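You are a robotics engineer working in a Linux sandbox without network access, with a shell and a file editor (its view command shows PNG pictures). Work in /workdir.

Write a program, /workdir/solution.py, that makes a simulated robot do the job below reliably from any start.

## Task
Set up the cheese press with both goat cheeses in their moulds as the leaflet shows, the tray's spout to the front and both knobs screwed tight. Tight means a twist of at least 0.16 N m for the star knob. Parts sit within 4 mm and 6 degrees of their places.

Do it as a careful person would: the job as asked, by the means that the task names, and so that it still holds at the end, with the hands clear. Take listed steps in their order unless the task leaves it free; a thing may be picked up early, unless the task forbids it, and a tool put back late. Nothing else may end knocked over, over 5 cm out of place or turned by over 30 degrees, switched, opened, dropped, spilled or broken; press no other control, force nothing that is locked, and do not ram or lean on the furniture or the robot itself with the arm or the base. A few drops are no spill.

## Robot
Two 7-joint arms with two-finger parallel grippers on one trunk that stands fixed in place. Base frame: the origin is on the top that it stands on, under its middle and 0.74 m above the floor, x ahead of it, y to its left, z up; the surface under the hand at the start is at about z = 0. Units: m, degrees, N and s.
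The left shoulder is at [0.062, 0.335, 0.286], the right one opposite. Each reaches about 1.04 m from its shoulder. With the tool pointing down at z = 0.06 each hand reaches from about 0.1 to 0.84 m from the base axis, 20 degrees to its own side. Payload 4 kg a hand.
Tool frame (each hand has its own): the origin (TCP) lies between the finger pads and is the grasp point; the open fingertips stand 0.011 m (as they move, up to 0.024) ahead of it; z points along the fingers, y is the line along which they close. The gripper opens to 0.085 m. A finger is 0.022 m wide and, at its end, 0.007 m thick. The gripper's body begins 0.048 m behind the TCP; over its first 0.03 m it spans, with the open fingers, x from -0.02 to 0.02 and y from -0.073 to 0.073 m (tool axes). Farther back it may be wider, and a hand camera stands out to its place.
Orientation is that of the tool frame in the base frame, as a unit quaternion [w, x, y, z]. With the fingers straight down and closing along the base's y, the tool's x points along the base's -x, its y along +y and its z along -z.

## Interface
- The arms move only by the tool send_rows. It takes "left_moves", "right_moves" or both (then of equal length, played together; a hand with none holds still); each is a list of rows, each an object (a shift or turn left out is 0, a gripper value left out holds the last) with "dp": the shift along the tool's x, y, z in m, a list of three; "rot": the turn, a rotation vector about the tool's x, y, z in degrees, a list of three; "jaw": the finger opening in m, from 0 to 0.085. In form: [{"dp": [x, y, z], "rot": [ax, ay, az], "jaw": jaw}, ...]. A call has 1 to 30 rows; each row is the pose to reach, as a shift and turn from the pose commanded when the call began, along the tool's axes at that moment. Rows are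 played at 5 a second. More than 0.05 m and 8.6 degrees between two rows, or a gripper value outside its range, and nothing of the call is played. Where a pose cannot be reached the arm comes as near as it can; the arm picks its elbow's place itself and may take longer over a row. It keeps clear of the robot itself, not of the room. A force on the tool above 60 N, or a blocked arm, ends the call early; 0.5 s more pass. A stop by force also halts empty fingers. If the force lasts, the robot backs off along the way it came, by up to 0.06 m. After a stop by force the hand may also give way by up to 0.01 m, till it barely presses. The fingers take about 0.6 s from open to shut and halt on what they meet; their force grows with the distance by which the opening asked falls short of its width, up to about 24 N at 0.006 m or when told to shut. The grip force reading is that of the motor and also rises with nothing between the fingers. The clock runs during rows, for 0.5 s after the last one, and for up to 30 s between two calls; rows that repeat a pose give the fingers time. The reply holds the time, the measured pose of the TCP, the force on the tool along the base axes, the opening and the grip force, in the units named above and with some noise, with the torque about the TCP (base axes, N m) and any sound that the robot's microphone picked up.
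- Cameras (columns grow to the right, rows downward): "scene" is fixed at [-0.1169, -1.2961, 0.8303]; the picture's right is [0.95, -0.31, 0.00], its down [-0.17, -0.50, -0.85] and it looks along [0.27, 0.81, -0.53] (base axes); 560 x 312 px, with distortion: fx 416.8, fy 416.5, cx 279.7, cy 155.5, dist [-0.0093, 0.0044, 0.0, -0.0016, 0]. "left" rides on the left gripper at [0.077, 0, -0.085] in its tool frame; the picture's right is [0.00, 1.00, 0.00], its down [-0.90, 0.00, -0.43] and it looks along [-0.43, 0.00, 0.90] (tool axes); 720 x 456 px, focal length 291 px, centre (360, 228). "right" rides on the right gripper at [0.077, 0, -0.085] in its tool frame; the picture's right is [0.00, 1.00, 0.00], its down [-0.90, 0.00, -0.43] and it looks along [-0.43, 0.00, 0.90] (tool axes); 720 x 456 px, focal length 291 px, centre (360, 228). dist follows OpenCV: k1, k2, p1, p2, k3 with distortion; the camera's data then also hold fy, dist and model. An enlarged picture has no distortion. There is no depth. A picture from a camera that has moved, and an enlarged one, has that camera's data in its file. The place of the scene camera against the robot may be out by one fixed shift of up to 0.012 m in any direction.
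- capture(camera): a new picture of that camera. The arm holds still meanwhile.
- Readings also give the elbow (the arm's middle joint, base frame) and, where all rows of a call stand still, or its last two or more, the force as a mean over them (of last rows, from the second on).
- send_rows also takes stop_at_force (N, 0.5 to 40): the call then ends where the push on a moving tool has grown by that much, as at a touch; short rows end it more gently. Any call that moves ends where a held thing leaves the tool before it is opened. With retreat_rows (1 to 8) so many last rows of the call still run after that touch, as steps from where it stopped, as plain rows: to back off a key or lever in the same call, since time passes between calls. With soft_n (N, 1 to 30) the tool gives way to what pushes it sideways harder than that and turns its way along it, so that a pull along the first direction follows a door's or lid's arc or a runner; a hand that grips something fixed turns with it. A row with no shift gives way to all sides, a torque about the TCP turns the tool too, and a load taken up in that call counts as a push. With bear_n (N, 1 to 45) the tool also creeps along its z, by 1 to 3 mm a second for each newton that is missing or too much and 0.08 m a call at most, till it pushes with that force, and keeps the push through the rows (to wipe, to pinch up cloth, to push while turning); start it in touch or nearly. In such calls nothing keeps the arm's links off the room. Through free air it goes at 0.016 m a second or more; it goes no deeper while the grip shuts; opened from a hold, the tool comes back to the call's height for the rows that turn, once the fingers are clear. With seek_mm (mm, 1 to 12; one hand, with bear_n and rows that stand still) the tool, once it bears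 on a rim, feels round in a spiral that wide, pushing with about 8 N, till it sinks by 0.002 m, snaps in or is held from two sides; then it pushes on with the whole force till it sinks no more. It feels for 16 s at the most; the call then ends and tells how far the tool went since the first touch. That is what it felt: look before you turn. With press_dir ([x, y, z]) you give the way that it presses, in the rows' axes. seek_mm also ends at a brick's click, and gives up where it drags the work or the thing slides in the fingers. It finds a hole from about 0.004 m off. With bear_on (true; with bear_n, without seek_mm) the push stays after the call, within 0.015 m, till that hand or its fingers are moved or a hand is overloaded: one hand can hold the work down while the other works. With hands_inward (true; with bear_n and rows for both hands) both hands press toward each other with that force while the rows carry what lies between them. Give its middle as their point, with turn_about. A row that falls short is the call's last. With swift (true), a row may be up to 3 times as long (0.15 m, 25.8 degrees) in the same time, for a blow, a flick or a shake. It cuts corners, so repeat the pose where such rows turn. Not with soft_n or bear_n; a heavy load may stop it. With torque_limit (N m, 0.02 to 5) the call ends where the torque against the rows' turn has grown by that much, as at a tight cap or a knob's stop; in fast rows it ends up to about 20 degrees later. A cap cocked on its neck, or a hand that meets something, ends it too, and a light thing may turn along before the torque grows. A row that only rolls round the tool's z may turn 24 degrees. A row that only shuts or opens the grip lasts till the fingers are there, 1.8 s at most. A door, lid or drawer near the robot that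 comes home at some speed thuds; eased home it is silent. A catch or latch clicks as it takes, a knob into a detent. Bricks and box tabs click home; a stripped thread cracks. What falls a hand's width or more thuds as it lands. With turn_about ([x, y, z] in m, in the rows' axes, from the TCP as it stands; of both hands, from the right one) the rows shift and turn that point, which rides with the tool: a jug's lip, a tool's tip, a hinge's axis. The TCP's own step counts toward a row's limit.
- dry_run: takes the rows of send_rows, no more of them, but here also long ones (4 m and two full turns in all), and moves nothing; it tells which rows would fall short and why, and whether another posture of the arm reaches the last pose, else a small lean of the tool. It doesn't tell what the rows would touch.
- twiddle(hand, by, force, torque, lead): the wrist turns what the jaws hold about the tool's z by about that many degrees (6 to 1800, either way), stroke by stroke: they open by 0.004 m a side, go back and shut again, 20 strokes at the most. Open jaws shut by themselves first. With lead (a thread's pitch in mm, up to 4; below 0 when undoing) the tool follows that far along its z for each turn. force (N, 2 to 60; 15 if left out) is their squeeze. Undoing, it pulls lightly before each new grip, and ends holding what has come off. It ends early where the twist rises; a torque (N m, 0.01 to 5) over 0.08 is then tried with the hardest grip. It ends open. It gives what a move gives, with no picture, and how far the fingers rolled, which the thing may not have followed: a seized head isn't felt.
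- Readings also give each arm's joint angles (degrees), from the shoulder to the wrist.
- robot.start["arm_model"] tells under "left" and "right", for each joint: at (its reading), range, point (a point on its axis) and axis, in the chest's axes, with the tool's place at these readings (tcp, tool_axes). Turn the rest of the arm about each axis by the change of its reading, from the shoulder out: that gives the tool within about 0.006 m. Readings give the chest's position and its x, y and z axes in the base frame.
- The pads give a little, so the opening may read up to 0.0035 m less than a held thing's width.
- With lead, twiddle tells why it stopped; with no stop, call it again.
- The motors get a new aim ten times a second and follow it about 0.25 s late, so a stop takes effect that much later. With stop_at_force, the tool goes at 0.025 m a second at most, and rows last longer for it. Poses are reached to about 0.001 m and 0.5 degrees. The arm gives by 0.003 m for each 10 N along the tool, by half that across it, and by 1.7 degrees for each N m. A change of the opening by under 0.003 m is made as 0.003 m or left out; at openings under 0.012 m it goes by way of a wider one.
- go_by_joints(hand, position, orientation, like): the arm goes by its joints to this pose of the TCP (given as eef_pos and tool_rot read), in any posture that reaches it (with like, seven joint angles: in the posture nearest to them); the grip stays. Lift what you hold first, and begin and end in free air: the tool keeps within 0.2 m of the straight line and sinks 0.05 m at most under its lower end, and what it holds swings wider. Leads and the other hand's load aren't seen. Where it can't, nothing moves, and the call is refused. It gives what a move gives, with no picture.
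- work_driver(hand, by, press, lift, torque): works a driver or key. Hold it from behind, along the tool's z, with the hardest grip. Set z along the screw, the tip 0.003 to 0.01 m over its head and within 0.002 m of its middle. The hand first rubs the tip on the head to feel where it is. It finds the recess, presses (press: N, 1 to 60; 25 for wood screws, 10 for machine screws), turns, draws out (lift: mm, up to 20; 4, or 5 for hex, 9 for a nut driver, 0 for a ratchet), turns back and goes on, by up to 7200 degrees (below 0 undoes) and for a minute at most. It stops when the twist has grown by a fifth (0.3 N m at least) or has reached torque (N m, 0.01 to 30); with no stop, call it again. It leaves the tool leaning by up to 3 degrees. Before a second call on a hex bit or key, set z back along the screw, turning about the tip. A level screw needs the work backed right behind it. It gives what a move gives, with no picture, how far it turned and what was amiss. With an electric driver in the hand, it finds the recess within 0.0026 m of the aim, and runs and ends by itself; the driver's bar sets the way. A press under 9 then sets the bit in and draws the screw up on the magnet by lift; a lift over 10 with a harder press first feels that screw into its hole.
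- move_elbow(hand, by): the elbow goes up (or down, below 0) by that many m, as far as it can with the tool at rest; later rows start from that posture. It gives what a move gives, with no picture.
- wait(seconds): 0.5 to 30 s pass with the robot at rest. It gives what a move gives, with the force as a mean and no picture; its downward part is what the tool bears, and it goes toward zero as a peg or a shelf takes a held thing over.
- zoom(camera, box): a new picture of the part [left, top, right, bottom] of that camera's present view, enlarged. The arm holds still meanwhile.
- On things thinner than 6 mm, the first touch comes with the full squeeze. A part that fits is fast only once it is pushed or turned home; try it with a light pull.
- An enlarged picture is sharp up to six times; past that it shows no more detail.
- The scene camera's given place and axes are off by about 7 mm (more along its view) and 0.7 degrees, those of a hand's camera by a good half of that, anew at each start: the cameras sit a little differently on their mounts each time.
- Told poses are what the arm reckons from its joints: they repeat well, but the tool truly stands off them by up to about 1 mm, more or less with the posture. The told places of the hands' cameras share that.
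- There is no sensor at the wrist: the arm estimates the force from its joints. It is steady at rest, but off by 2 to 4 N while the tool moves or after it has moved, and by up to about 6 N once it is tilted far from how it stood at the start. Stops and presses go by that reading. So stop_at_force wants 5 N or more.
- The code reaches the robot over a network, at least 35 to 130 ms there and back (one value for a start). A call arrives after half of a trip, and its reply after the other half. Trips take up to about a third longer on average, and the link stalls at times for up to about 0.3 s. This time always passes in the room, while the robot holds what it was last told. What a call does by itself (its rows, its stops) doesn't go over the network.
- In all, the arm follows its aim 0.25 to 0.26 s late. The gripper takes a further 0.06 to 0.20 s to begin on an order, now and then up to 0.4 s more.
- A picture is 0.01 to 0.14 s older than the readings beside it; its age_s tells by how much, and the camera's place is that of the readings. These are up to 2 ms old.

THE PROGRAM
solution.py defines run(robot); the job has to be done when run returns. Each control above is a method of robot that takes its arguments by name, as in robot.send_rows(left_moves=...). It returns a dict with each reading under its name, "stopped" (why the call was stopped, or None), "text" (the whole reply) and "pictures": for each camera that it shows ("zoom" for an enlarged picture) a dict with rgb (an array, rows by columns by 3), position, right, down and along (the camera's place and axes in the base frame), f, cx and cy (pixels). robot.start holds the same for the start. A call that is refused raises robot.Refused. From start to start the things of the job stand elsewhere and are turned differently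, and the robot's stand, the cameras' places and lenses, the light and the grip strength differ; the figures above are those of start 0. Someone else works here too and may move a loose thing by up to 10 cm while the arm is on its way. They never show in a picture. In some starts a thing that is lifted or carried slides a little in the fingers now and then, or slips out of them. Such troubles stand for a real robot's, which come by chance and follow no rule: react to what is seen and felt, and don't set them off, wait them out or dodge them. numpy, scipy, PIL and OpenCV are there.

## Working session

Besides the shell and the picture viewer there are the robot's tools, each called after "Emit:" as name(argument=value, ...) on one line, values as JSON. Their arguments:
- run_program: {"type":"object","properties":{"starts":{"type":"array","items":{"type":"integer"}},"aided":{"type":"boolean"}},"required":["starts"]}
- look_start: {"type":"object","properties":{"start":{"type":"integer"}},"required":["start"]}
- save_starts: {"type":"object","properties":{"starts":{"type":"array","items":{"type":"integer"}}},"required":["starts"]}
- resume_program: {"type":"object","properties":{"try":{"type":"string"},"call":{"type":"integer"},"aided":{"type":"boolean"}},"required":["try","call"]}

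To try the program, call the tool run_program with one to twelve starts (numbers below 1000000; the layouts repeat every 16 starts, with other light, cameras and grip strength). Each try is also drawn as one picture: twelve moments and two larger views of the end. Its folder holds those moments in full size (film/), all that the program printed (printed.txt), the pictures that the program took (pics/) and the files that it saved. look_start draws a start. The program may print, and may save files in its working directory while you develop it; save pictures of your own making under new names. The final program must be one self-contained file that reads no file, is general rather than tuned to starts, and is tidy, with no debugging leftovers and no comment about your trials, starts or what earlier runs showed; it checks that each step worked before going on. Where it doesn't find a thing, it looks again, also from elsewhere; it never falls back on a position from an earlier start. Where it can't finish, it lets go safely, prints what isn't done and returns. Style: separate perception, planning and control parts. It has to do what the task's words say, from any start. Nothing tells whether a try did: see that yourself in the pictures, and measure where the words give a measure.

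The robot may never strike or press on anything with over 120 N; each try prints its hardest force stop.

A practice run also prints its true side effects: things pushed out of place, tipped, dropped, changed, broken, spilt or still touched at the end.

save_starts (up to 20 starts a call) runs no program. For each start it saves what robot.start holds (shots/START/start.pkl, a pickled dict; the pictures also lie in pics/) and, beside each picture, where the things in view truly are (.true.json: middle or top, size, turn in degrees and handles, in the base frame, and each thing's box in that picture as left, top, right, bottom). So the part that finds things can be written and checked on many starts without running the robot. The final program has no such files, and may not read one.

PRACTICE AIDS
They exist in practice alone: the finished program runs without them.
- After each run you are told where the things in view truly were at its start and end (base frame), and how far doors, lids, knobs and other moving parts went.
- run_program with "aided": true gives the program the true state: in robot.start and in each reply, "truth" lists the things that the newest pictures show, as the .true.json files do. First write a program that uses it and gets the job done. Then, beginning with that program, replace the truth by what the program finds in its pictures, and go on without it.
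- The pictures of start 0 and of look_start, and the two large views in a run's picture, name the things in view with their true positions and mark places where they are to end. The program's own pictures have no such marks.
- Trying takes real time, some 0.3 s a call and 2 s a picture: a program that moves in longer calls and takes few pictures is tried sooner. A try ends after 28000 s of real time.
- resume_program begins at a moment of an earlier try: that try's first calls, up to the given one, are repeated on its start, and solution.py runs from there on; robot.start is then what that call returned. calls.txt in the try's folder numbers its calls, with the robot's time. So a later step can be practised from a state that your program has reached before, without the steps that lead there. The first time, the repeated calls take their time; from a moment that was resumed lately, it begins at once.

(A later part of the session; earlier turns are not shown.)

```bash
cd /workdir && cat src/30_perception.py src/32_fit.py
```

```text
# ----------------------------------------------------------------------------
# Perception: pictures
# ----------------------------------------------------------------------------

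def table_colour(rgb):
    """Colour of the table top, the bluest large surface in a picture."""
    pixels = cv2.blur(rgb, (5, 5))[::3, ::3].reshape(-1, 3) + 2.0
    red, green, blue = np.log(pixels).T
    plain = (np.abs(green - (red + blue) / 2) < 0.12) & (green > np.percentile(green, 30))
    bluest = np.percentile((blue - red)[plain], 85)
    return np.median(pixels[plain & (np.abs(blue - red - bluest) < 0.08)], axis=0)


class Camera:
    """What is known of a hand's camera: its colour balance and how it sits on its mount."""

    def __init__(self, picture):
        self.white = table_colour(picture["rgb"])
        self.lens = {key: picture[key] for key in ("f", "cx", "cy")}
        self.size = picture["rgb"].shape[1::-1]
        self.correction = np.zeros(6)
        self.calibrated = False


class Sight:
    """The geometry of a camera at one pose of its hand."""

    def __init__(self, camera, tool, opening, lens=None):
        lens = lens or camera.lens
        self.camera = camera
        self.tool = tool
        self.gripper = gripper_shape(opening)
        self.focal = lens["f"]
        self.centre = np.array([lens["cx"], lens["cy"]]) - 0.5

    @property
    def pose(self):
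        return self.tool @ CAMERA_MOUNT @ nudge(self.camera.correction)

    @property
    def eye(self):
        return self.pose[:3, 3]

    def project(self, points, pose=None):
        local = carry(inv(self.pose if pose is None else pose), points)
        return local[..., :2] / np.maximum(local[..., 2:], 1e-3) * self.focal + self.centre

    def rays(self, pixels):
        flat = (pixels - self.centre) / self.focal
        return np.c_[flat, np.ones(len(flat))] @ self.pose[:3, :3].T

    def shows(self, points):
        """Which points are in the picture and clear of the gripper."""
        pixels = self.project(points)
        shown = ((pixels > 4) & (pixels < np.subtract(self.camera.size, 5))).all(1)
        inverse = inv(self.tool)
        margin = (1.0 if self.camera.calibrated else 5.0) * MM
        shown[shown] = ~self.gripper.hides(carry(inverse, self.eye),
                                           carry(inverse, points[shown]), margin)
        return shown


class View(Sight):
    """A picture of a hand's camera."""

    def __init__(self, camera, picture, position, opening):
        axes = np.transpose([picture["right"], picture["down"], picture["along"]])
        rotation = Rotation.from_matrix(axes).as_matrix() @ CAMERA_MOUNT[:3, :3].T
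        super().__init__(camera, frame(position, rotation), opening, picture)
        balanced = ((picture["rgb"] + 2.0) / camera.white).astype(np.float32)
        self.image = cv2.GaussianBlur(balanced, (0, 0), 0.8)
        self.glare = (picture["rgb"][..., :2].min(2) > 245).astype(np.uint8)

    @cached_property
    def tint(self):
        red, green, blue = np.moveaxis(np.log(self.image), 2, 0)
        return np.dstack([red - blue, green - (red + blue) / 2, (red + green + blue) / 3])

    @cached_property
    def slopes(self):
        return [cv2.Sobel(self.image, -1, *order) / 8 for order in ((1, 0), (0, 1))]

    @cached_property
    def grain(self):
        """The slope that noise alone gives, and that an edge has to stand out from."""
        return max(np.median(norm(self.slopes[0][::4, ::4], axis=2)), 0.005)

    @cached_property
    def open_part(self):
        """Mask of the picture without the gripper."""
        width, height = self.camera.size
        pixels = np.stack(np.meshgrid(np.arange(2, width, 4), np.arange(2, height, 4)), -1)
        shown = self.shows(self.eye + 0.4 * self.rays(pixels.reshape(-1, 2)))
        return cv2.resize(shown.reshape(pixels.shape[:2]).astype(np.uint8), (width, height))

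    def mask(self, colour):
        low, high = np.transpose(colour)
        mask = cv2.inRange(self.tint, low, high) // 255
        return mask | self.glare if colour in (GREY, PAPER, STEEL, CREAM) else mask

    def table_points(self):
        """Points, on the table's plane, of the outlines of the large table-coloured areas."""
        mask = cv2.morphologyEx(self.mask(TABLE) & self.open_part, cv2.MORPH_OPEN, np.ones((7, 7)))
        outlines = cv2.findContours(mask, cv2.RETR_EXTERNAL, cv2.CHAIN_APPROX_SIMPLE)[0]
        pixels = [line[:, 0] for line in outlines if cv2.contourArea(line) > 6000]
        rays = unit(self.rays(np.vstack(pixels + [np.zeros((0, 2))])))
        rays = rays[rays[:, 2] < -0.35]
        return (self.eye - rays * self.eye[2] / rays[:, 2:])[:, :2]


def sample(image, pixels):
    """An image's values at an array of pixels with two leading axes."""
    return cv2.remap(image, pixels.astype(np.float32), None, cv2.INTER_LINEAR)


# ----------------------------------------------------------------------------
# Perception: fitting models to pictures
# ----------------------------------------------------------------------------

STEP = 0.5  # pixels between the samples across an edge


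def unhidden(view, points, things, margin=0.5 * MM):
    seen = view.shows(points)
    for thing in things:
        seen[seen] = ~thing.hides(view.eye, points[seen], margin)
    return seen


class Edges:
    """The visible edges of some things, and where the picture has edges near them."""

    def __init__(self, view, things, others, reach):
        points, tangents, self.total = [], [], 0
        for thing in things:
            local, along = thing.kind.shape.edges(carry(inv(thing.pose), view.eye))
            placed = carry(thing.pose, local)
            screens = [other for other in things + others if other is not thing]
            seen = unhidden(view, placed, screens)
            points.append(placed[seen])
            tangents.append(along[seen] @ thing.pose[:3, :3].T)
            self.total += len(local)
        self.view = view
        self.points = np.vstack(points)
        self.pixels = view.project(self.points)
        along = unit(view.project(self.points + 1e-4 * np.vstack(tangents)) - self.pixels)
        self.normals = np.c_[-along[:, 1], along[:, 0]]
        self.steps = np.arange(-np.ceil(reach), np.ceil(reach) + STEP / 2, STEP)
        if len(self.points):
            self.weights, self.offsets = self.peaks(along)

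    def peaks(self, along):
        """For each sample across each edge: how clearly an edge peaks there, and just where."""
        pixels = self.pixels[:, None] + self.steps[:, None] * self.normals[:, None]
        right, down = (sample(slope, pixels) for slope in self.view.slopes)
        across, aslant = (norm(right * way[:, None, :1] + down * way[:, None, 1:], axis=2)
                          for way in (self.normals, along))
        before, after = np.roll(across, 2, axis=1), np.roll(across, -2, axis=1)
        peak = (across >= np.roll(across, 1, axis=1)) & (across > np.roll(across, -1, axis=1))
        peak &= (across > before) & (across > after) & (across > 1.7 * aslant)
        peak[:, :2] = peak[:, -2:] = False
        clear = np.maximum(across - 2 * self.view.grain, 0)
        bend = np.minimum(before - 2 * across + after, -1e-9)
        return peak * clear / (clear + 0.012), self.steps + STEP * (before - after) / bend

    def shift_by(self, motion):
        """How far each edge moves along its normal when the things make this motion."""
        return ((self.view.project(carry(motion, self.points)) - self.pixels) * self.normals).sum(1)

    def agreement(self, shifts, blur):
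        """For each row of shifts, how well the shifted edges meet the picture's."""
        spread = np.exp(-0.5 * ((self.steps[:, None] - self.steps) / blur) ** 2)
        near = np.minimum(self.weights @ spread, 1)
        index = np.clip(np.rint((shifts - self.steps[0]) / STEP), 0, len(self.steps) - 1)
        return near[np.arange(len(self.points)), index.astype(int)].mean(-1)

    def nearest(self, blur):
        """The offset of the picture's edge that belongs to each point, and its weight."""
        merit = self.weights * np.exp(-0.5 * (self.offsets / blur) ** 2)
        pick = np.arange(len(self.points)), merit.argmax(1)
        return self.offsets[pick] * (merit[pick] > 0), merit[pick]


@dataclass
class Fit:
    pose: np.ndarray
    support: float      # share of the visible edges that the picture bears out
    visible: float      # share of the edges that are in view
    doubt: float = np.inf   # mm by which an error of one pixel leaves its place open
    edges: Edges = None


def fit(view, things, spread, others=(), pivot=None):
    """Moves the things, as one body, till their edges meet the picture's; fits the first's pose.

    `spread` is the uncertainty, in mm and degrees, in the axes of `pivot` or of the first thing.
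    """
    guess, spread, others = things[0].pose, np.array(spread, float), list(others)
    pivot = guess if pivot is None else pivot
    pixel = view.focal * MM / max(norm(guess[:3, 3] - view.eye), 0.05)
    size = max(norm(spread[:3]), np.radians(norm(spread[3:])) * things[0].kind.radius) * pixel
    random = np.random.default_rng(0)
    change = np.zeros(6)

    def motion(six):
        return pivot @ nudge(six) @ inv(pivot)

    def edges_at(six, reach):
        edges = Edges(view, [thing.moved(motion(six)) for thing in things], others, reach)
        if len(edges.points) < 12:
            return edges, None
        undo = inv(motion(six))
        return edges, np.transpose([edges.shift_by(motion(six + 0.1 * axis) @ undo) / 0.1
                                    for axis in np.eye(6)])

    for scale in (1.0, 0.4, 0.15):
        edges, slopes = edges_at(change, 3 * scale * size + 3)
        if slopes is None:
            return Fit(guess, 0.0, 0.0)
        samples = random.normal(size=(3000, 6)) * spread * scale
        samples[0] = 0
        score = edges.agreement(samples @ slopes.T, max(0.2 * scale * size, 0.6))
        score -= 0.004 * (((change + samples) / spread) ** 2).sum(1)
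        change = change + samples[score.argmax()]
    for blur in (1.5, 1.0, 0.8, 0.8):
        edges, slopes = edges_at(change, 4)
        if slopes is None:
            return Fit(guess, 0.0, 0.0)
        offsets, weights = edges.nearest(blur)
        change = change + np.linalg.solve((slopes.T * weights) @ slopes + np.diag(spread ** -2.0),
                                          slopes.T @ (weights * offsets) - change / spread ** 2)
    doubt = np.sqrt(np.diag(inv(slopes.T @ slopes + np.diag(spread ** -2.0)))[:2].max())
    return Fit(motion(change) @ guess, weights.mean(), len(weights) / edges.total, doubt, edges)


def colour_share(view, thing, others=()):
    """How well a thing has its colour where it should, and lacks it where it should not."""
    kind, share = thing.kind, 1.0
    mask = view.mask(kind.colour).astype(np.float32)
    from_top = unit(carry(inv(thing.pose), view.eye) - (0, 0, kind.height * MM))
    sunk = 0.75 if kind.fallen and from_top[2] < 0.4 else 1  # side on, its top does not show
    for wanted, probes in ((1, kind.probes), (0, kind.blanks)):
        points = carry(thing.pose, np.reshape(probes, (-1, 3)) * (1, 1, sunk) * MM)
        points = points[unhidden(view, points, others)]
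        if len(points):
            share *= 1 - np.abs(sample(mask, view.project(points)[None]) - wanted).mean()
        elif wanted:
            return 0.0
    return share


# ----------------------------------------------------------------------------
# Perception: finding parts on the table
# ----------------------------------------------------------------------------

BINS = 12  # directions of edges


class Plan:
    """A picture as seen from straight above, on level planes, over a stretch of the table."""

    def __init__(self, view, low, high, cell):
        self.view, self.low, self.cell = view, np.array(low), cell
        axes = [np.arange(start, end, cell) for start, end in zip(low, high)]
        self.spots = np.stack(np.meshgrid(*axes, indexing="ij"), -1)
        self.layers = {}

    def pixels(self, z):
        return self.view.project(np.dstack([self.spots, np.full(self.spots.shape[:2], z)]))

    def colour(self, colour, z, wanted):
        """Where the colour is, or where it is not; undecided where the picture does not tell."""
        if (colour, z, wanted) not in self.layers:
            pixels = self.pixels(z)
            shown = sample(self.view.open_part, pixels) > 0
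            right = sample(self.view.mask(colour), pixels) == wanted
            self.layers[colour, z, wanted] = np.where(shown, right, 0.75).astype(np.float32)
        return self.layers[colour, z, wanted]

    def edges(self, z):
        """For each direction, how clearly an edge of that direction runs near each spot."""
        if z not in self.layers:
            pixels = self.pixels(z)
            flat = sample(self.view.image, pixels)
            x, y = (cv2.Sobel(flat, -1, *order) / 8 for order in ((0, 1), (1, 0)))
            double = (x * x - y * y).sum(2) + 2j * (x * y).sum(2)
            clear = np.maximum(np.sqrt(np.abs(double)) - 2 * self.view.grain, 0)
            clear, angle = clear / (clear + 0.03), np.angle(double)
            shown = cv2.erode(sample(self.view.open_part, pixels), np.ones((3, 3))) > 0
            layers = [clear * np.maximum(np.cos(angle - 2 * np.pi * index / BINS), 0) ** 4
                      for index in range(BINS)]
            self.layers[z] = [cv2.blur(np.where(shown, layer, 0.2).astype(np.float32), (2, 2),
                                       anchor=(0, 0)) for layer in layers]
        return self.layers[z]

    def gather(self, layers, offsets):
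        """At each spot, the mean over the layers of their values at the offsets from it."""
        total = np.zeros(self.spots.shape[:2], np.float32)

        def window(offset):
            return tuple(slice(max(step, 0), max(size + min(step, 0), 0))
                         for step, size in zip(offset, total.shape))

        for layer, offset in zip(layers, offsets.astype(int).tolist()):
            total[window([-step for step in offset])] += layer[window(offset)]
        return total / len(offsets)

    def proposals(self, kind, level, allowed):
        """The likeliest poses, among the allowed spots, of a thing that stands at this level."""
        shape = kind.shape
        chosen = np.flatnonzero(np.isin((shape.points[:, 2] / MM).round(1), kind.outline))
        chosen = chosen[np.linspace(0, len(chosen) - 1, 56).astype(int)]
        points, tangents = shape.points[chosen], shape.tangents[chosen]
        paints = [(np.array(probes) * MM,
                   [self.colour(kind.colour, level + z * MM, wanted) for _, _, z in probes])
                  for wanted, probes in ((1, kind.probes), (0, kind.blanks)) if probes]
        turns = np.arange(0, kind.period or 1, np.degrees(1.5 * self.cell / (kind.radius * MM)))
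        best = np.zeros(self.spots.shape[:2], np.float32)
        best_yaw = np.zeros_like(best)
        for yaw in turns:
            turned = turn((0, 0, yaw)).T
            along = tangents @ turned
            bins = np.rint(np.arctan2(along[:, 0], -along[:, 1]) / np.pi * BINS).astype(int) % BINS
            layers = [self.edges(round(level + z, 4))[way] for z, way in zip(points[:, 2], bins)]
            score = self.gather(layers, np.floor((points @ turned)[:, :2] / self.cell))
            for probes, layers in paints:
                score *= self.gather(layers, np.rint((probes @ turned)[:, :2] / self.cell))
            best_yaw[score > best] = yaw
            best = np.maximum(best, score)
        best *= allowed
        poses = []
        for _ in range(kind.count + 3):
            spot = np.unravel_index(best.argmax(), best.shape)
            if best[spot] > 0.12:
                poses.append(upright(*self.spots[spot], level, best_yaw[spot]))
            best[norm(self.spots - self.spots[spot], axis=2) < max(0.02, kind.radius * MM / 3)] = 0
        return poses

    def fallen_proposals(self, kind, level, allowed):
        """Poses on its side for a part, at each patch that has its colour and about its size."""
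        lean, height = kind.fallen
        rest = frame((0, 0, level + height * MM), turn((0, lean, 0)))
        middle = carry(rest, (0, 0, kind.height / 2 * MM))
        patches = (self.colour(kind.colour, middle[2], 1) == 1) & allowed
        patches = cv2.morphologyEx(patches.astype(np.uint8), cv2.MORPH_OPEN, np.ones((3, 3)))
        _, _, sizes, centres = cv2.connectedComponentsWithStats(patches)
        areas = sizes[:, cv2.CC_STAT_AREA] * (self.cell / MM) ** 2
        shares = areas / (2 * kind.radius * kind.height)
        spots = self.low + self.cell * centres[(shares > 0.4) & (shares < 2.6), ::-1]
        return [upright(*spot, 0, yaw) @ shifted(rest, (-middle[0], 0, 0))
                for spot in spots for yaw in range(0, 360, 20)]


def settle(view, thing, others=(), doubt=3.0):
    """Fits a thing that rests at a known level; None if the picture does not bear it out.

    `doubt` is that of its place, in mm.
    """
    kind, z = thing.kind, thing.pose[2, 3]
    depth = 0.6 if view.camera.calibrated else 4.0
    swing = np.degrees(doubt / kind.radius) if kind.period or thing.lying else 0.01
    foot = levelled(thing.pose, z)
    pivot = thing.middle if thing.lying else foot
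    result = fit(view, [thing], (doubt, doubt, depth, 0.15, 0.15, swing), others, pivot)
    support = result.support / (1 - kind.faint)
    colour = colour_share(view, thing.at(result.pose), others)
    if thing.lying and thing.merit and support > 0.6:  # its ends lie in the shade
        colour = max(colour, 0.6)
    if support < 0.48 or result.visible < 0.25 or colour < 0.5:
        return None
    middle = carry(result.pose, (0, 0, kind.outline[0] * MM))
    slide = (view.eye - middle) * (z - result.pose[2, 3]) / (view.eye[2] - middle[2])
    return Thing(kind, levelled(shifted(result.pose, slide), z) @ inv(foot) @ thing.pose,
                 support * min(result.visible + 0.2, 1) * min(colour + 0.25, 1))


def overlap(first, second):
    """Whether two things would have to share some space."""
    def core(thing):
        points = thing.kind.shape.points * (0.6, 0.6, 0)
        return carry(thing.pose, np.vstack([points, (0, 0, 0)]) + (0, 0, 0.003))

    return (gap(first.middle, second.middle) < 0.03 or first.distance(core(second)).min() < 0
            or second.distance(core(first)).min() < 0)


def plan_of(view, table, cell):
    """The stretch of the table that a picture shows well."""
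    around = 1.2 * view.eye[2] + 0.1
    low = np.maximum(table.corners.min(0) - 0.12, view.eye[:2] - around)
    high = np.minimum(table.corners.max(0) + 0.12, view.eye[:2] + around)
    return Plan(view, low, np.maximum(high, low + 0.05), cell)


def detect(plan, kind, table, others, upset=False):
    """The things of one kind that a picture shows on the table, clear of the others.

    Only after an upset does it look for things that lie on their side as well.
    """
    spots = np.c_[plan.spots.reshape(-1, 2), np.full(plan.spots.size // 2, 0.003)]
    limits = [[-0.03], [0.1]] if kind is LEAFLET else 0
    allowed = (table.overhang(spots) < limits).all(0)
    for other in others:
        near = allowed & (norm(spots[:, :2] - other.pose[:2, 3], axis=1) < other.kind.radius * MM)
        allowed[near] = other.distance(spots[near]) > 0.01
    allowed = allowed.reshape(plan.spots.shape[:2])
    found = [settle(plan.view, Thing(kind, pose), others, plan.cell / MM) for level in kind.levels
             for pose in plan.proposals(kind, level * MM, allowed)]
    if upset and kind.fallen:
        found += [settle(plan.view, Thing(kind, pose), others, 4.0) for level in kind.levels
                  for pose in plan.fallen_proposals(kind, level * MM, allowed)]
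    kept = []
    for thing in sorted(filter(None, found), key=lambda thing: -thing.merit):
        if (thing.merit > (0.3 if kind is LEAFLET else 0.48)
                and not any(overlap(thing, other) for other in kept + others)):
            kept.append(thing)
    return kept


# ----------------------------------------------------------------------------
# Perception: the camera on its mount, the front of the press, the part in the hand
# ----------------------------------------------------------------------------

def calibrate(views, thing, others):
    """Works out how a camera sits on its hand from views of one thing. True if they agree."""
    camera = views[0].camera
    prior = np.r_[6, 6, 6, 1, 1, 1, 10, 10, 3, np.full(3 * len(views), 0.25)]
    values = np.r_[camera.correction, np.zeros(len(prior) - 6)]

    def placed(values):
        return thing.pose @ nudge((*values[6:8], 0, 0, 0, values[8]))

    for spread in ((7, 7, 5, 0.5, 0.5, 2), (1, 1, 1, 0.2, 0.2, 0.4)):
        matches = []
        for index, view in enumerate(views):
            result = fit(view, [thing.at(placed(values))], spread, others)
            if result.support > 0.45 and result.visible > 0.3:
                edges = result.edges
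                offsets, weights = edges.nearest(0.8)
                matches.append((index, carry(inv(result.pose), edges.points), edges.normals,
                                edges.pixels + offsets[:, None] * edges.normals, weights))
        if len(matches) < 3:
            break

        def misses(values):
            for index, points, normals, pixels, weights in matches:
                eye = shifted(views[index].tool @ CAMERA_MOUNT @ nudge(values[:6]),
                              values[9 + 3 * index:12 + 3 * index] * MM)
                seen = views[index].project(carry(placed(values), points), eye)
                yield ((seen - pixels) * normals).sum(1) * np.sqrt(weights)

        values = least_squares(lambda values: np.concatenate([*misses(values), values / prior]),
                               values, method="lm").x
        camera.correction = values[:6]
    else:
        _dbg("calibrated", thing.kind.name, len(matches), values.round(2), np.concatenate([*misses(values)]).std())
        scatter = np.concatenate([*misses(values)]).std()
        camera.calibrated = scatter < 0.7 and max(abs(values[9:])) < 2
    if not camera.calibrated:
        camera.correction = np.zeros(6)
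    return camera.calibrated


def face_points(base, side):
    """Points on a long face of the base: where its two labels would be, and between them."""
    labels = [(x, side * 62, z) for x, z in product(np.r_[-90:-29:5, 30:91:5], (12, 16, 20))]
    plain = [(x, side * 62, z) for x, z in product(np.r_[-16:17:4, -108, 108], (12, 16, 20))]
    return [carry(base.pose, np.array(points) * MM) for points in (labels, plain)]


def face_in_view(sight, base, side, others):
    """How squarely and how wholly a long face shows, from 0 to 1."""
    labels, plain = face_points(base, side)
    squarely = side * unit(sight.eye - labels.mean(0)) @ base.pose[:3, 1]
    wholly = min(unhidden(sight, points, others, 3 * MM).mean() for points in (labels, plain))
    return squarely * wholly


def label_sign(view, base, side, others):
    """1 if this long face shows the brass labels, -1 if it is plain, 0 if that is unclear."""
    if face_in_view(view, base, side, others) < 0.25:
        return 0
    shown = [points[unhidden(view, points, others, 3 * MM)] for points in face_points(base, side)]
    labels, plain = (sample(view.tint, view.project(points)[None])[0, :, 0] for points in shown)
    low, middle, high = np.percentile(labels, (25, 50, 75)) - np.median(plain)
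    _dbg("labels", side, round(low, 2), round(middle, 2), round(high, 2), round(np.median(plain), 2))
    return 1 if middle > 0.2 else -1 if max(-low, high) < 0.1 else 0


def held_pose(view, load):
    """The pose in the tool frame of the part in the fingers; None if it is not seen there."""
    guess = load.moved(view.tool)
    pads = view.tool @ frame((0, 0, fingertip(load.kind.grip.width * MM) - 0.007))
    roll = 6 if load.kind is KNOB else 0.5
    firm, *slid = (fit(view, [guess], spread, pivot=pads) for spread in (
        (1, 0.5, 0.7, 0.3, 0.7, roll), (3, 0.5, 3, 0.4, 4, roll), (6, 0.5, 5, 0.4, 10, roll)))
    best = max(slid, key=lambda result: result.support)
    best = best if best.support > firm.support + 0.05 else firm
    _dbg("held", load.kind.name, [round(r.support, 2) for r in (firm, *slid)], round(best.visible, 2), round(colour_share(view, guess.at(best.pose)), 2), ((inv(view.tool) @ best.pose)[:3, 3] / MM - load.pose[:3, 3] / MM).round(2), (view.tool[:3, :3].T @ guess.pose[:3, :3] @ turn_between(guess.pose, best.pose)).round(2))
    if best.support < (0.38 if colour_share(view, guess.at(best.pose)) >= 0.5 else 0.58):
        return None
    return inv(view.tool) @ best.pose
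```

```bash
cd /workdir && cat src/35_scene.py src/50_control.py
```

```text
# ----------------------------------------------------------------------------
# Perception: what stands where
# ----------------------------------------------------------------------------

class Table:
    """The table top as far as it has been seen: its outline, and a grid of spots on it."""

    def __init__(self, shoulders):
        spots = np.array(list(product(np.arange(-0.18, 1.0, 0.03), np.arange(-1.1, 1.1, 0.03))))
        self.air = np.array([(x, y, z) for x, y in spots for z in (0.02, 0.08, 0.14)])
        self.empty = np.zeros(len(self.air), bool)      # where the table was seen through the air
        near = np.min([norm(spots - shoulder[:2], axis=1) for shoulder in shoulders], axis=0)
        self.spots = np.c_[spots, 0 * near][(near < 0.8) & (near > 0.08)]
        self.looks = np.zeros(len(self.spots))
        self.bare = np.zeros(len(self.spots), bool)
        self.corners = np.zeros((0, 2))

    def absorb(self, view, things=()):
        points = np.vstack([self.corners, view.table_points()]).astype(np.float32)
        self.corners = cv2.approxPolyDP(cv2.convexHull(points), 0.003, True)[:, 0]
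        covered, mask = self.covered(view, things), view.mask(TABLE)
        self.looks += covered
        self.bare[covered] = sample(mask, view.project(self.spots)[None])[0, covered]
        behind = sample(cv2.erode(mask, np.ones((9, 9))), view.project(self.air)[None])[0]
        self.empty |= view.shows(self.air) & (behind > 0)

    def seen_through(self, thing):
        """The share of a large thing's bulk through which the table has been seen."""
        inside = thing.distance(self.air) < -0.005
        return self.empty[inside].sum() / max(inside.sum(), 1)

    def covered(self, sight, things):
        """The spots that a camera sees steeply enough to find a part there."""
        steep = norm(self.spots[:, :2] - sight.eye[:2], axis=1) < 1.25 * sight.eye[2]
        steep[steep] = unhidden(sight, self.spots[steep] + (0, 0, 0.01), things, 0.005)
        return steep

    def overhang(self, points):
        """How far points lie beyond the near edges, and beyond the far ones, where walls may be."""
        along = unit(np.roll(self.corners, -1, axis=0) - self.corners)
        outward = np.c_[along[:, 1], -along[:, 0]]
        beyond = points[:, :2] @ outward.T - (self.corners * outward).sum(1)
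        far = outward[:, 0] > 0.3
        return np.array([beyond[:, edges].max(1, initial=-1) for edges in (~far, far)])

    def wall_room(self, point):
        """How far a point lies inside the far edges."""
        return -self.overhang(np.array([point]))[1, 0]

    def interest(self):
        """How much there is to learn by looking at each spot."""
        return 0.15 ** self.looks * np.exp(-np.maximum(self.overhang(self.spots), 0).sum(0) / 0.06)


class Scene:
    """What is known of the table and of everything on it."""

    def __init__(self, shoulders):
        self.table = Table(shoulders)
        self.robot = Thing(Kind("robot", robot_shape(shoulders), radius=450), np.eye(4))
        self.leaflets = []          # all that has looked like the leaflet
        self.leaflet = None
        self.base = None
        self.front = np.zeros(2)    # sum of the ways that pictures show the base to face
        self.loose = []
        self.fitted = {}            # by kind and number of the seat
        self.upset = False          # whether anything may have fallen over

    @property
    def press(self):
        return [self.base, *self.fitted.values()] if self.base else []

    @property
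    def fixtures(self):
        return [self.robot] + [self.leaflet] * bool(self.leaflet)

    @property
    def front_known(self):
        return norm(self.front) > 1.5

    def things(self, *without):
        return [thing for thing in self.fixtures + self.press + self.loose if thing not in without]

    def of_kind(self, kind):
        return [thing for thing in self.loose if thing.kind is kind]

    def free_seats(self, kind):
        return [index for index in range(kind.count) if (kind, index) not in self.fitted]

    def support(self, kind, index):
        """The thing that holds a seat."""
        below = SEATS[kind][0]
        return self.base if below is BASE else self.fitted[below, index % below.count]

    def seat(self, kind, index):
        places = SEATS[kind][1]
        return self.support(kind, index).pose @ frame(np.array(places[index % len(places)]) * MM)

    def complete(self):
        return bool(self.base) and all(len(self.of_kind(kind)) >= len(self.free_seats(kind))
                                       for kind in PARTS)

    def take_up(self, thing):
        self.loose.remove(thing)
        if thing.pose[2, 3] < 0.005:
            self.table.bare |= thing.distance(self.table.spots + (0, 0, 0.003)) < 0.02

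    def absorb(self, view):
        """Takes in a picture from well above the table."""
        self.table.absorb(view, self.fixtures + self.press)
        self.find_leaflet(view)
        plan = plan_of(view, self.table, 0.003)
        if self.front_known:
            self.track_press(view)
        else:
            for base in (detect(plan, BASE, self.table, self.fixtures) + self.press)[:1]:
                self.read_front(view, base)
        standing = self.fixtures + self.press
        self.loose = [thing for thing in (self.review(view, thing) for thing in self.loose)
                      if thing and (thing.pose[2, 3] > 0.02
                                    or not any(overlap(thing, other) for other in standing))]
        for kind in PARTS:
            if sum(thing.merit > 0.6 for thing in self.of_kind(kind)) < len(self.free_seats(kind)):
                for new in detect(plan, kind, self.table, standing, self.upset):
                    rivals = [old for old in self.loose if overlap(old, new)]
                    if all(new.merit > old.merit for old in rivals):
                        self.loose = [old for old in self.loose if old not in rivals] + [new]
        _dbg("scene", [(t.kind.name[:4] + "_" * int(t.lying), *(t.pose[:2, 3] / MM).round().astype(int).tolist(), round(yaw_of(t.pose)), round(float(t.merit), 2)) for t in self.things(self.robot, *self.fitted.values())], self.front.round(1))

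    def find_leaflet(self, view):
        """Takes the pose of the leaflet that all pictures so far bear out best."""
        def credit(leaflet):
            return leaflet.merit - 2 * self.table.seen_through(leaflet)

        self.leaflets += detect(plan_of(view, self.table, 0.006), LEAFLET, self.table, [self.robot])
        self.leaflets = [leaflet for leaflet in self.leaflets if credit(leaflet) > 0]
        self.leaflet = max(self.leaflets, key=credit, default=None)

    def read_front(self, view, base):
        """Notes what a picture tells of the base, and turns it so that its labels face its -y."""
        others = self.things(self.base)
        seen = fit(view, [base], (6, 6, 8, 0.6, 0.6, 1.5), others)
        for side in (-1, 1) if seen.support > 0.5 else ():
            sign = label_sign(view, base.at(seen.pose), side, others)
            self.front += sign * side * base.pose[:2, 1]
        if base.merit > (self.base.merit - 0.1 if self.base else 0):
            self.base = base
        if self.front @ self.base.pose[:2, 1] > 0:
            self.base.pose = self.base.pose @ upright(yaw=180)

    def review(self, view, thing):
        """A loose part as a picture with a clear view of it shows it; None if it has gone."""
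        others = self.things(thing)
        if (gap(thing.pose, view.pose) > 0.9 * view.eye[2]
                or unhidden(view, thing.outline, others, 3 * MM).mean() < 0.75):
            return thing
        z = thing.pose[2, 3]
        levels = np.multiply(thing.kind.levels, MM) if z < 0.015 else [z]
        seen = [settle(view, thing.at(at_height(thing.pose, z)), others, 6.0) for z in levels]
        return max(filter(None, seen), key=lambda thing: thing.merit, default=None)

    def track_press(self, view, carried=()):
        """Measures the press anew, searching round about if it has moved. True if it was seen."""
        others = self.fixtures + self.loose + list(carried)
        doubt = 1.5 if view.camera.calibrated else 6.0
        result = fit(view, self.press, (doubt, doubt, doubt / 2, 0.1, 0.1, doubt / 3), others)
        _dbg("press", round(result.support, 2), round(result.visible, 2), round(result.doubt, 2), (result.pose[:3, 3] / MM).round(1), round(yaw_of(result.pose), 2))
        if result.visible > 0.12 and result.support < 0.5:
            plan = plan_of(view, self.table, 0.003)
            near = norm(plan.spots - self.base.pose[:2, 3], axis=2) < 0.15
            for pose in [self.base.pose] + plan.proposals(BASE, 0.0, near):
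                motion = facing(pose, yaw_of(self.base.pose), BASE) @ inv(self.base.pose)
                other = fit(view, [thing.moved(motion) for thing in self.press],
                            (4, 4, doubt / 2, 0.1, 0.1, 2), others)
                if other.visible > 0.12 and other.support > result.support + 0.05:
                    result = other
        if result.support < 0.42 or (result.visible < 0.12
                                     and (result.support < 0.6 or result.doubt > 0.5)):
            return False
        if view.camera.calibrated or gap(result.pose, self.base.pose) > 0.015:
            motion = levelled(result.pose, 0) @ inv(self.base.pose)
            for thing in self.press:
                thing.pose = motion @ thing.pose
        return True

    def measure(self, view, thing, doubt, carried=()):
        """Fits one part of the press by itself; None if the picture does not show it there."""
        others = self.things(thing) + list(carried)
        swing = np.degrees(doubt / thing.kind.radius) if thing.kind.period else 0.01
        swing = 20 if thing.kind is KNOB else swing
        result = fit(view, [thing], (doubt, doubt, doubt / 2, doubt / 3, doubt / 3, swing), others)
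        _dbg("measure", thing.kind.name, round(result.support, 2), round(result.visible, 2), round(colour_share(view, thing.at(result.pose), others), 2), ((inv(thing.pose) @ result.pose)[:3, 3] / MM).round(1), turn_between(thing.pose, result.pose).round(1))
        if SEATS[thing.kind][0] is MOULD:  # the mould's edges run close by, so colour has to tell
            seen = result.support > 0.2 and colour_share(view, thing.at(result.pose), others) > 0.5
        else:
            seen = result.support > 0.45
        return result.pose if seen and result.visible > 0.15 else None


def sits(seated, pose):
    """Whether a part that is seen at this pose counts as sitting on its seat."""
    if seated.kind in (CHEESE, KNOB):  # mould or rod guides it, and it is pressed home later
        return gap(pose, seated.pose) < 0.005
    return norm((pose - seated.pose)[:3, 3]) < 0.003 and lean_of(pose) < 4


# ----------------------------------------------------------------------------
# Control
# ----------------------------------------------------------------------------

MAX_ROWS = 30
LOST, TIGHT = "left the tool", "torque asked for"   # from the reasons given for a stop


class Setback(Exception):
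    """A step did not go as planned."""


def paced(leg, step, swing):
    """Poses along a leg, a row apart, with a gentle start and end."""
    lengths = [max(norm(b[:3, 3] - a[:3, 3]) / step, norm(turn_between(a, b)) / swing, 1e-6)
               for a, b in zip(leg, leg[1:])]
    marks = np.r_[0, np.cumsum(lengths)]
    count = int(np.ceil(marks[-1] + 1)) if marks[-1] > 0.4 else 1
    speeds = np.ones(count)
    speeds[[0, -1]] = 0.5
    places = np.interp(np.cumsum(speeds) / speeds.sum() * marks[-1], marks, range(len(leg)))
    return [blend(leg[int(place)], leg[min(int(place) + 1, len(leg) - 1)], place % 1)
            for place in places]


class Rig:
    """The link to the robot, with its latest readings."""

    def __init__(self, robot):
        self.robot = robot
        self.readings = dict(robot.start)

    def call(self, control, **arguments):
        try:
            reply = getattr(self.robot, control)(**arguments)
        except self.robot.Refused as refusal:
            raise Setback(f"{control} was refused: {refusal}") from None
        self.readings.update(reply)
        return reply


class Arm:
    """One arm with its gripper and camera. The pose of its load is in the tool frame."""

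    def __init__(self, rig, name, reach, table):
        self.rig = rig
        self.name = name
        self.reach = reach
        self.table = table
        self.camera = Camera(rig.readings["pictures"][name])
        self.load = None

    def reading(self, name):
        return self.rig.readings[f"{self.name}_{name}"]

    @property
    def pose(self):
        w, x, y, z = self.reading("tool_rot")
        return frame(self.reading("eef_pos"), Rotation.from_quat((x, y, z, w)).as_matrix())

    @property
    def opening(self):
        return min(max(self.reading("gripper_width"), 0.0), OPEN)

    @property
    def joints(self):
        return self.reading("joint angles")

    @property
    def twist(self):
        return self.reach.twist(self.pose, self.reach.roll_sense * self.joints[6])

    @property
    def overhead(self):
        return overhead(self.reach, self.pose, bulk(OPEN, self.load))

    def view(self, picture):
        return View(self.camera, picture, self.reading("eef_pos"), self.opening)

    def look(self):
        return self.view(self.rig.call("capture", camera=self.name)["pictures"][self.name])

    def rows(self, poses, jaw=None):
        here, rows, last = self.pose, [], np.zeros(3)
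        for pose in poses:
            short = turn_between(here, pose)
            last = min(short, short - 360 * unit(short), key=lambda way: norm(way - last))
            rows.append({"dp": carry(inv(here), pose[:3, 3]).tolist(), "rot": last.tolist()})
        if jaw is not None:
            rows = [dict(row, jaw=float(jaw)) for row in rows]
        return rows

    def send(self, rows, control="send_rows", **options):
        return self.rig.call(control, **{f"{self.name}_moves": rows}, **options)

    def can_follow(self, legs):
        poses = [pose for leg in legs for pose in leg[3:-1:3] + leg[-1:]]
        try:
            reply = self.send(self.rows(poses), "dry_run")
        except Setback:
            return False
        return "fall short" not in reply["text"]

    def play(self, poses, jaw=None, **options):
        return self.send(self.rows(poses, jaw), **options)

    def follow(self, legs, jaw=None):
        """Moves along the legs of a route, and checks that it got there."""
        step, swing = (0.03, 7.0) if self.load else (0.04, 7.5)
        batches = [[]]
        for leg in legs:
            poses = paced(leg, step, swing)
            for part in np.array_split(poses, -(-len(poses) // (MAX_ROWS - 1))):
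                if len(batches[-1]) + len(part) >= MAX_ROWS:
                    batches.append([])
                batches[-1].extend(part)
        batches[-1].append(batches[-1][-1])
        for poses in batches:
            while poses:
                turning = max(norm(turn_between(self.pose, pose)) for pose in poses) > 15
                count = self.mind_elbow() if turning else MAX_ROWS
                self.pass_through(poses[:count], jaw)
                poses = poses[count:]

    def mind_elbow(self):
        """Keeps an elbow that swings out off the walls; gives the number of rows safe to play."""
        room = self.table.wall_room
        if room(self.reach.shoulder) > self.reach.upper + 0.03:
            return MAX_ROWS
        if room(self.reading("elbow")) < 0.16 and 20 < abs(self.joints[2]) < 160:
            self.rig.call("move_elbow", hand=self.name, by=0.3)
        return int(np.clip(room(self.reading("elbow")) / 0.05, 3, MAX_ROWS))

    def pass_through(self, poses, jaw):
        start = self.pose
        stopped = self.play(poses, jaw)["stopped"]
        if stopped:
            if LOST not in stopped:
                self.back_off([start, *poses])
            raise Setback(f"the {self.name} arm was stopped: {stopped}")
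        if (norm(self.pose[:3, 3] - poses[-1][:3, 3]) > 0.008
                or norm(turn_between(self.pose, poses[-1])) > 4):
            raise Setback(f"the {self.name} arm fell short of a pose")

    def back_off(self, poses):
        """Goes a little way back along the poses on which it was stopped."""
        reached = np.argmin([norm(pose - self.pose) for pose in poses])
        self.play(paced([self.pose, *poses[max(reached - 2, 0):max(reached, 1)][::-1]], 0.02, 5))

    def move(self, goal, jaw=None):
        self.follow([[self.pose, goal]], jaw)

    def rise_to(self, z):
        goal = self.reach.lowered(withdrawn(self.pose, z))
        if goal[2, 3] > self.pose[2, 3] + 0.002:
            self.move(goal)

    def roll_to(self, twist):
        """Turns the hand about its own axis."""
        rest = self.twist - twist
        while abs(rest) > 5:
            angle = np.sign(rest) * min(abs(rest), 20 * self.mind_elbow())
            angles = [*np.linspace(0, angle, int(abs(angle) / 20) + 2)[1:], angle]
            if self.send([{"rot": [0.0, 0.0, float(angle)]} for angle in angles])["stopped"]:
                raise Setback(f"the {self.name} hand was stopped as it turned")
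            rest -= angle

    def raise_elbow(self):
        """Brings an elbow that has swung sideways back up, where the planning takes it to be."""
        if 45 < abs(self.joints[2]) < 100:
            self.rig.call("move_elbow", hand=self.name, by=0.3)
        if abs(self.joints[2]) > 40 and not self.load:
            with suppress(Setback):
                self.rise_to(0.3)
                self.roll_to(np.clip(self.twist, -140, 140))
            _, shoulder, _, elbow, _, wrist, _ = self.joints
            like = [self.reach.swing_sense * self.reach.azimuth(self.pose), shoulder, 0, elbow, 0,
                    wrist, self.reach.roll_sense * self.reach.twist(self.pose)]
            with suppress(Setback):
                self.rig.call("go_by_joints", hand=self.name, position=self.reading("eef_pos"),
                              orientation=self.reading("tool_rot"), like=list(map(float, like)))

    def align(self, goal):
        """Moves to a pose close by, and works off what error is left."""
        for _ in range(3):
            self.move(goal)
            if gap(self.pose, goal) < 0.4 * MM:
                break

    def feel_towards(self, goal, force):
        """Moves slowly and straight to a pose, or till it touches. True if it touched."""
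        poses = paced([self.pose, goal], max(0.004, norm(goal[:3, 3] - self.pose[:3, 3]) / 27), 2)
        stopped = self.play(poses + [goal], stop_at_force=force)["stopped"]
        if stopped and LOST in stopped:
            raise Setback(f"the {self.name} arm was stopped: {stopped}")
        return bool(stopped)

    def set_jaw(self, opening):
        self.send([{"jaw": float(opening)}] * 2)

    def grips(self, kind):
        """Whether the fingers bear on something as wide as this part."""
        grip = kind.grip
        return (abs(self.opening / MM - grip.width) < 3.6 and self.reading("grasp_force") > 1
                and self.opening / MM > grip.squeeze + 0.6)

    def screw(self, angle, torque):
        """Turns a knob down and lets go of it. Gives the angle, and whether it came tight."""
        reply = self.rig.call("twiddle", hand=self.name, by=float(angle), torque=torque, lead=PITCH)
        if reply["stopped"] and TIGHT not in reply["stopped"]:
            raise Setback(f"a knob could not be turned: {reply['stopped']}")
        return reply["fingers rolled"], bool(reply["stopped"])
```

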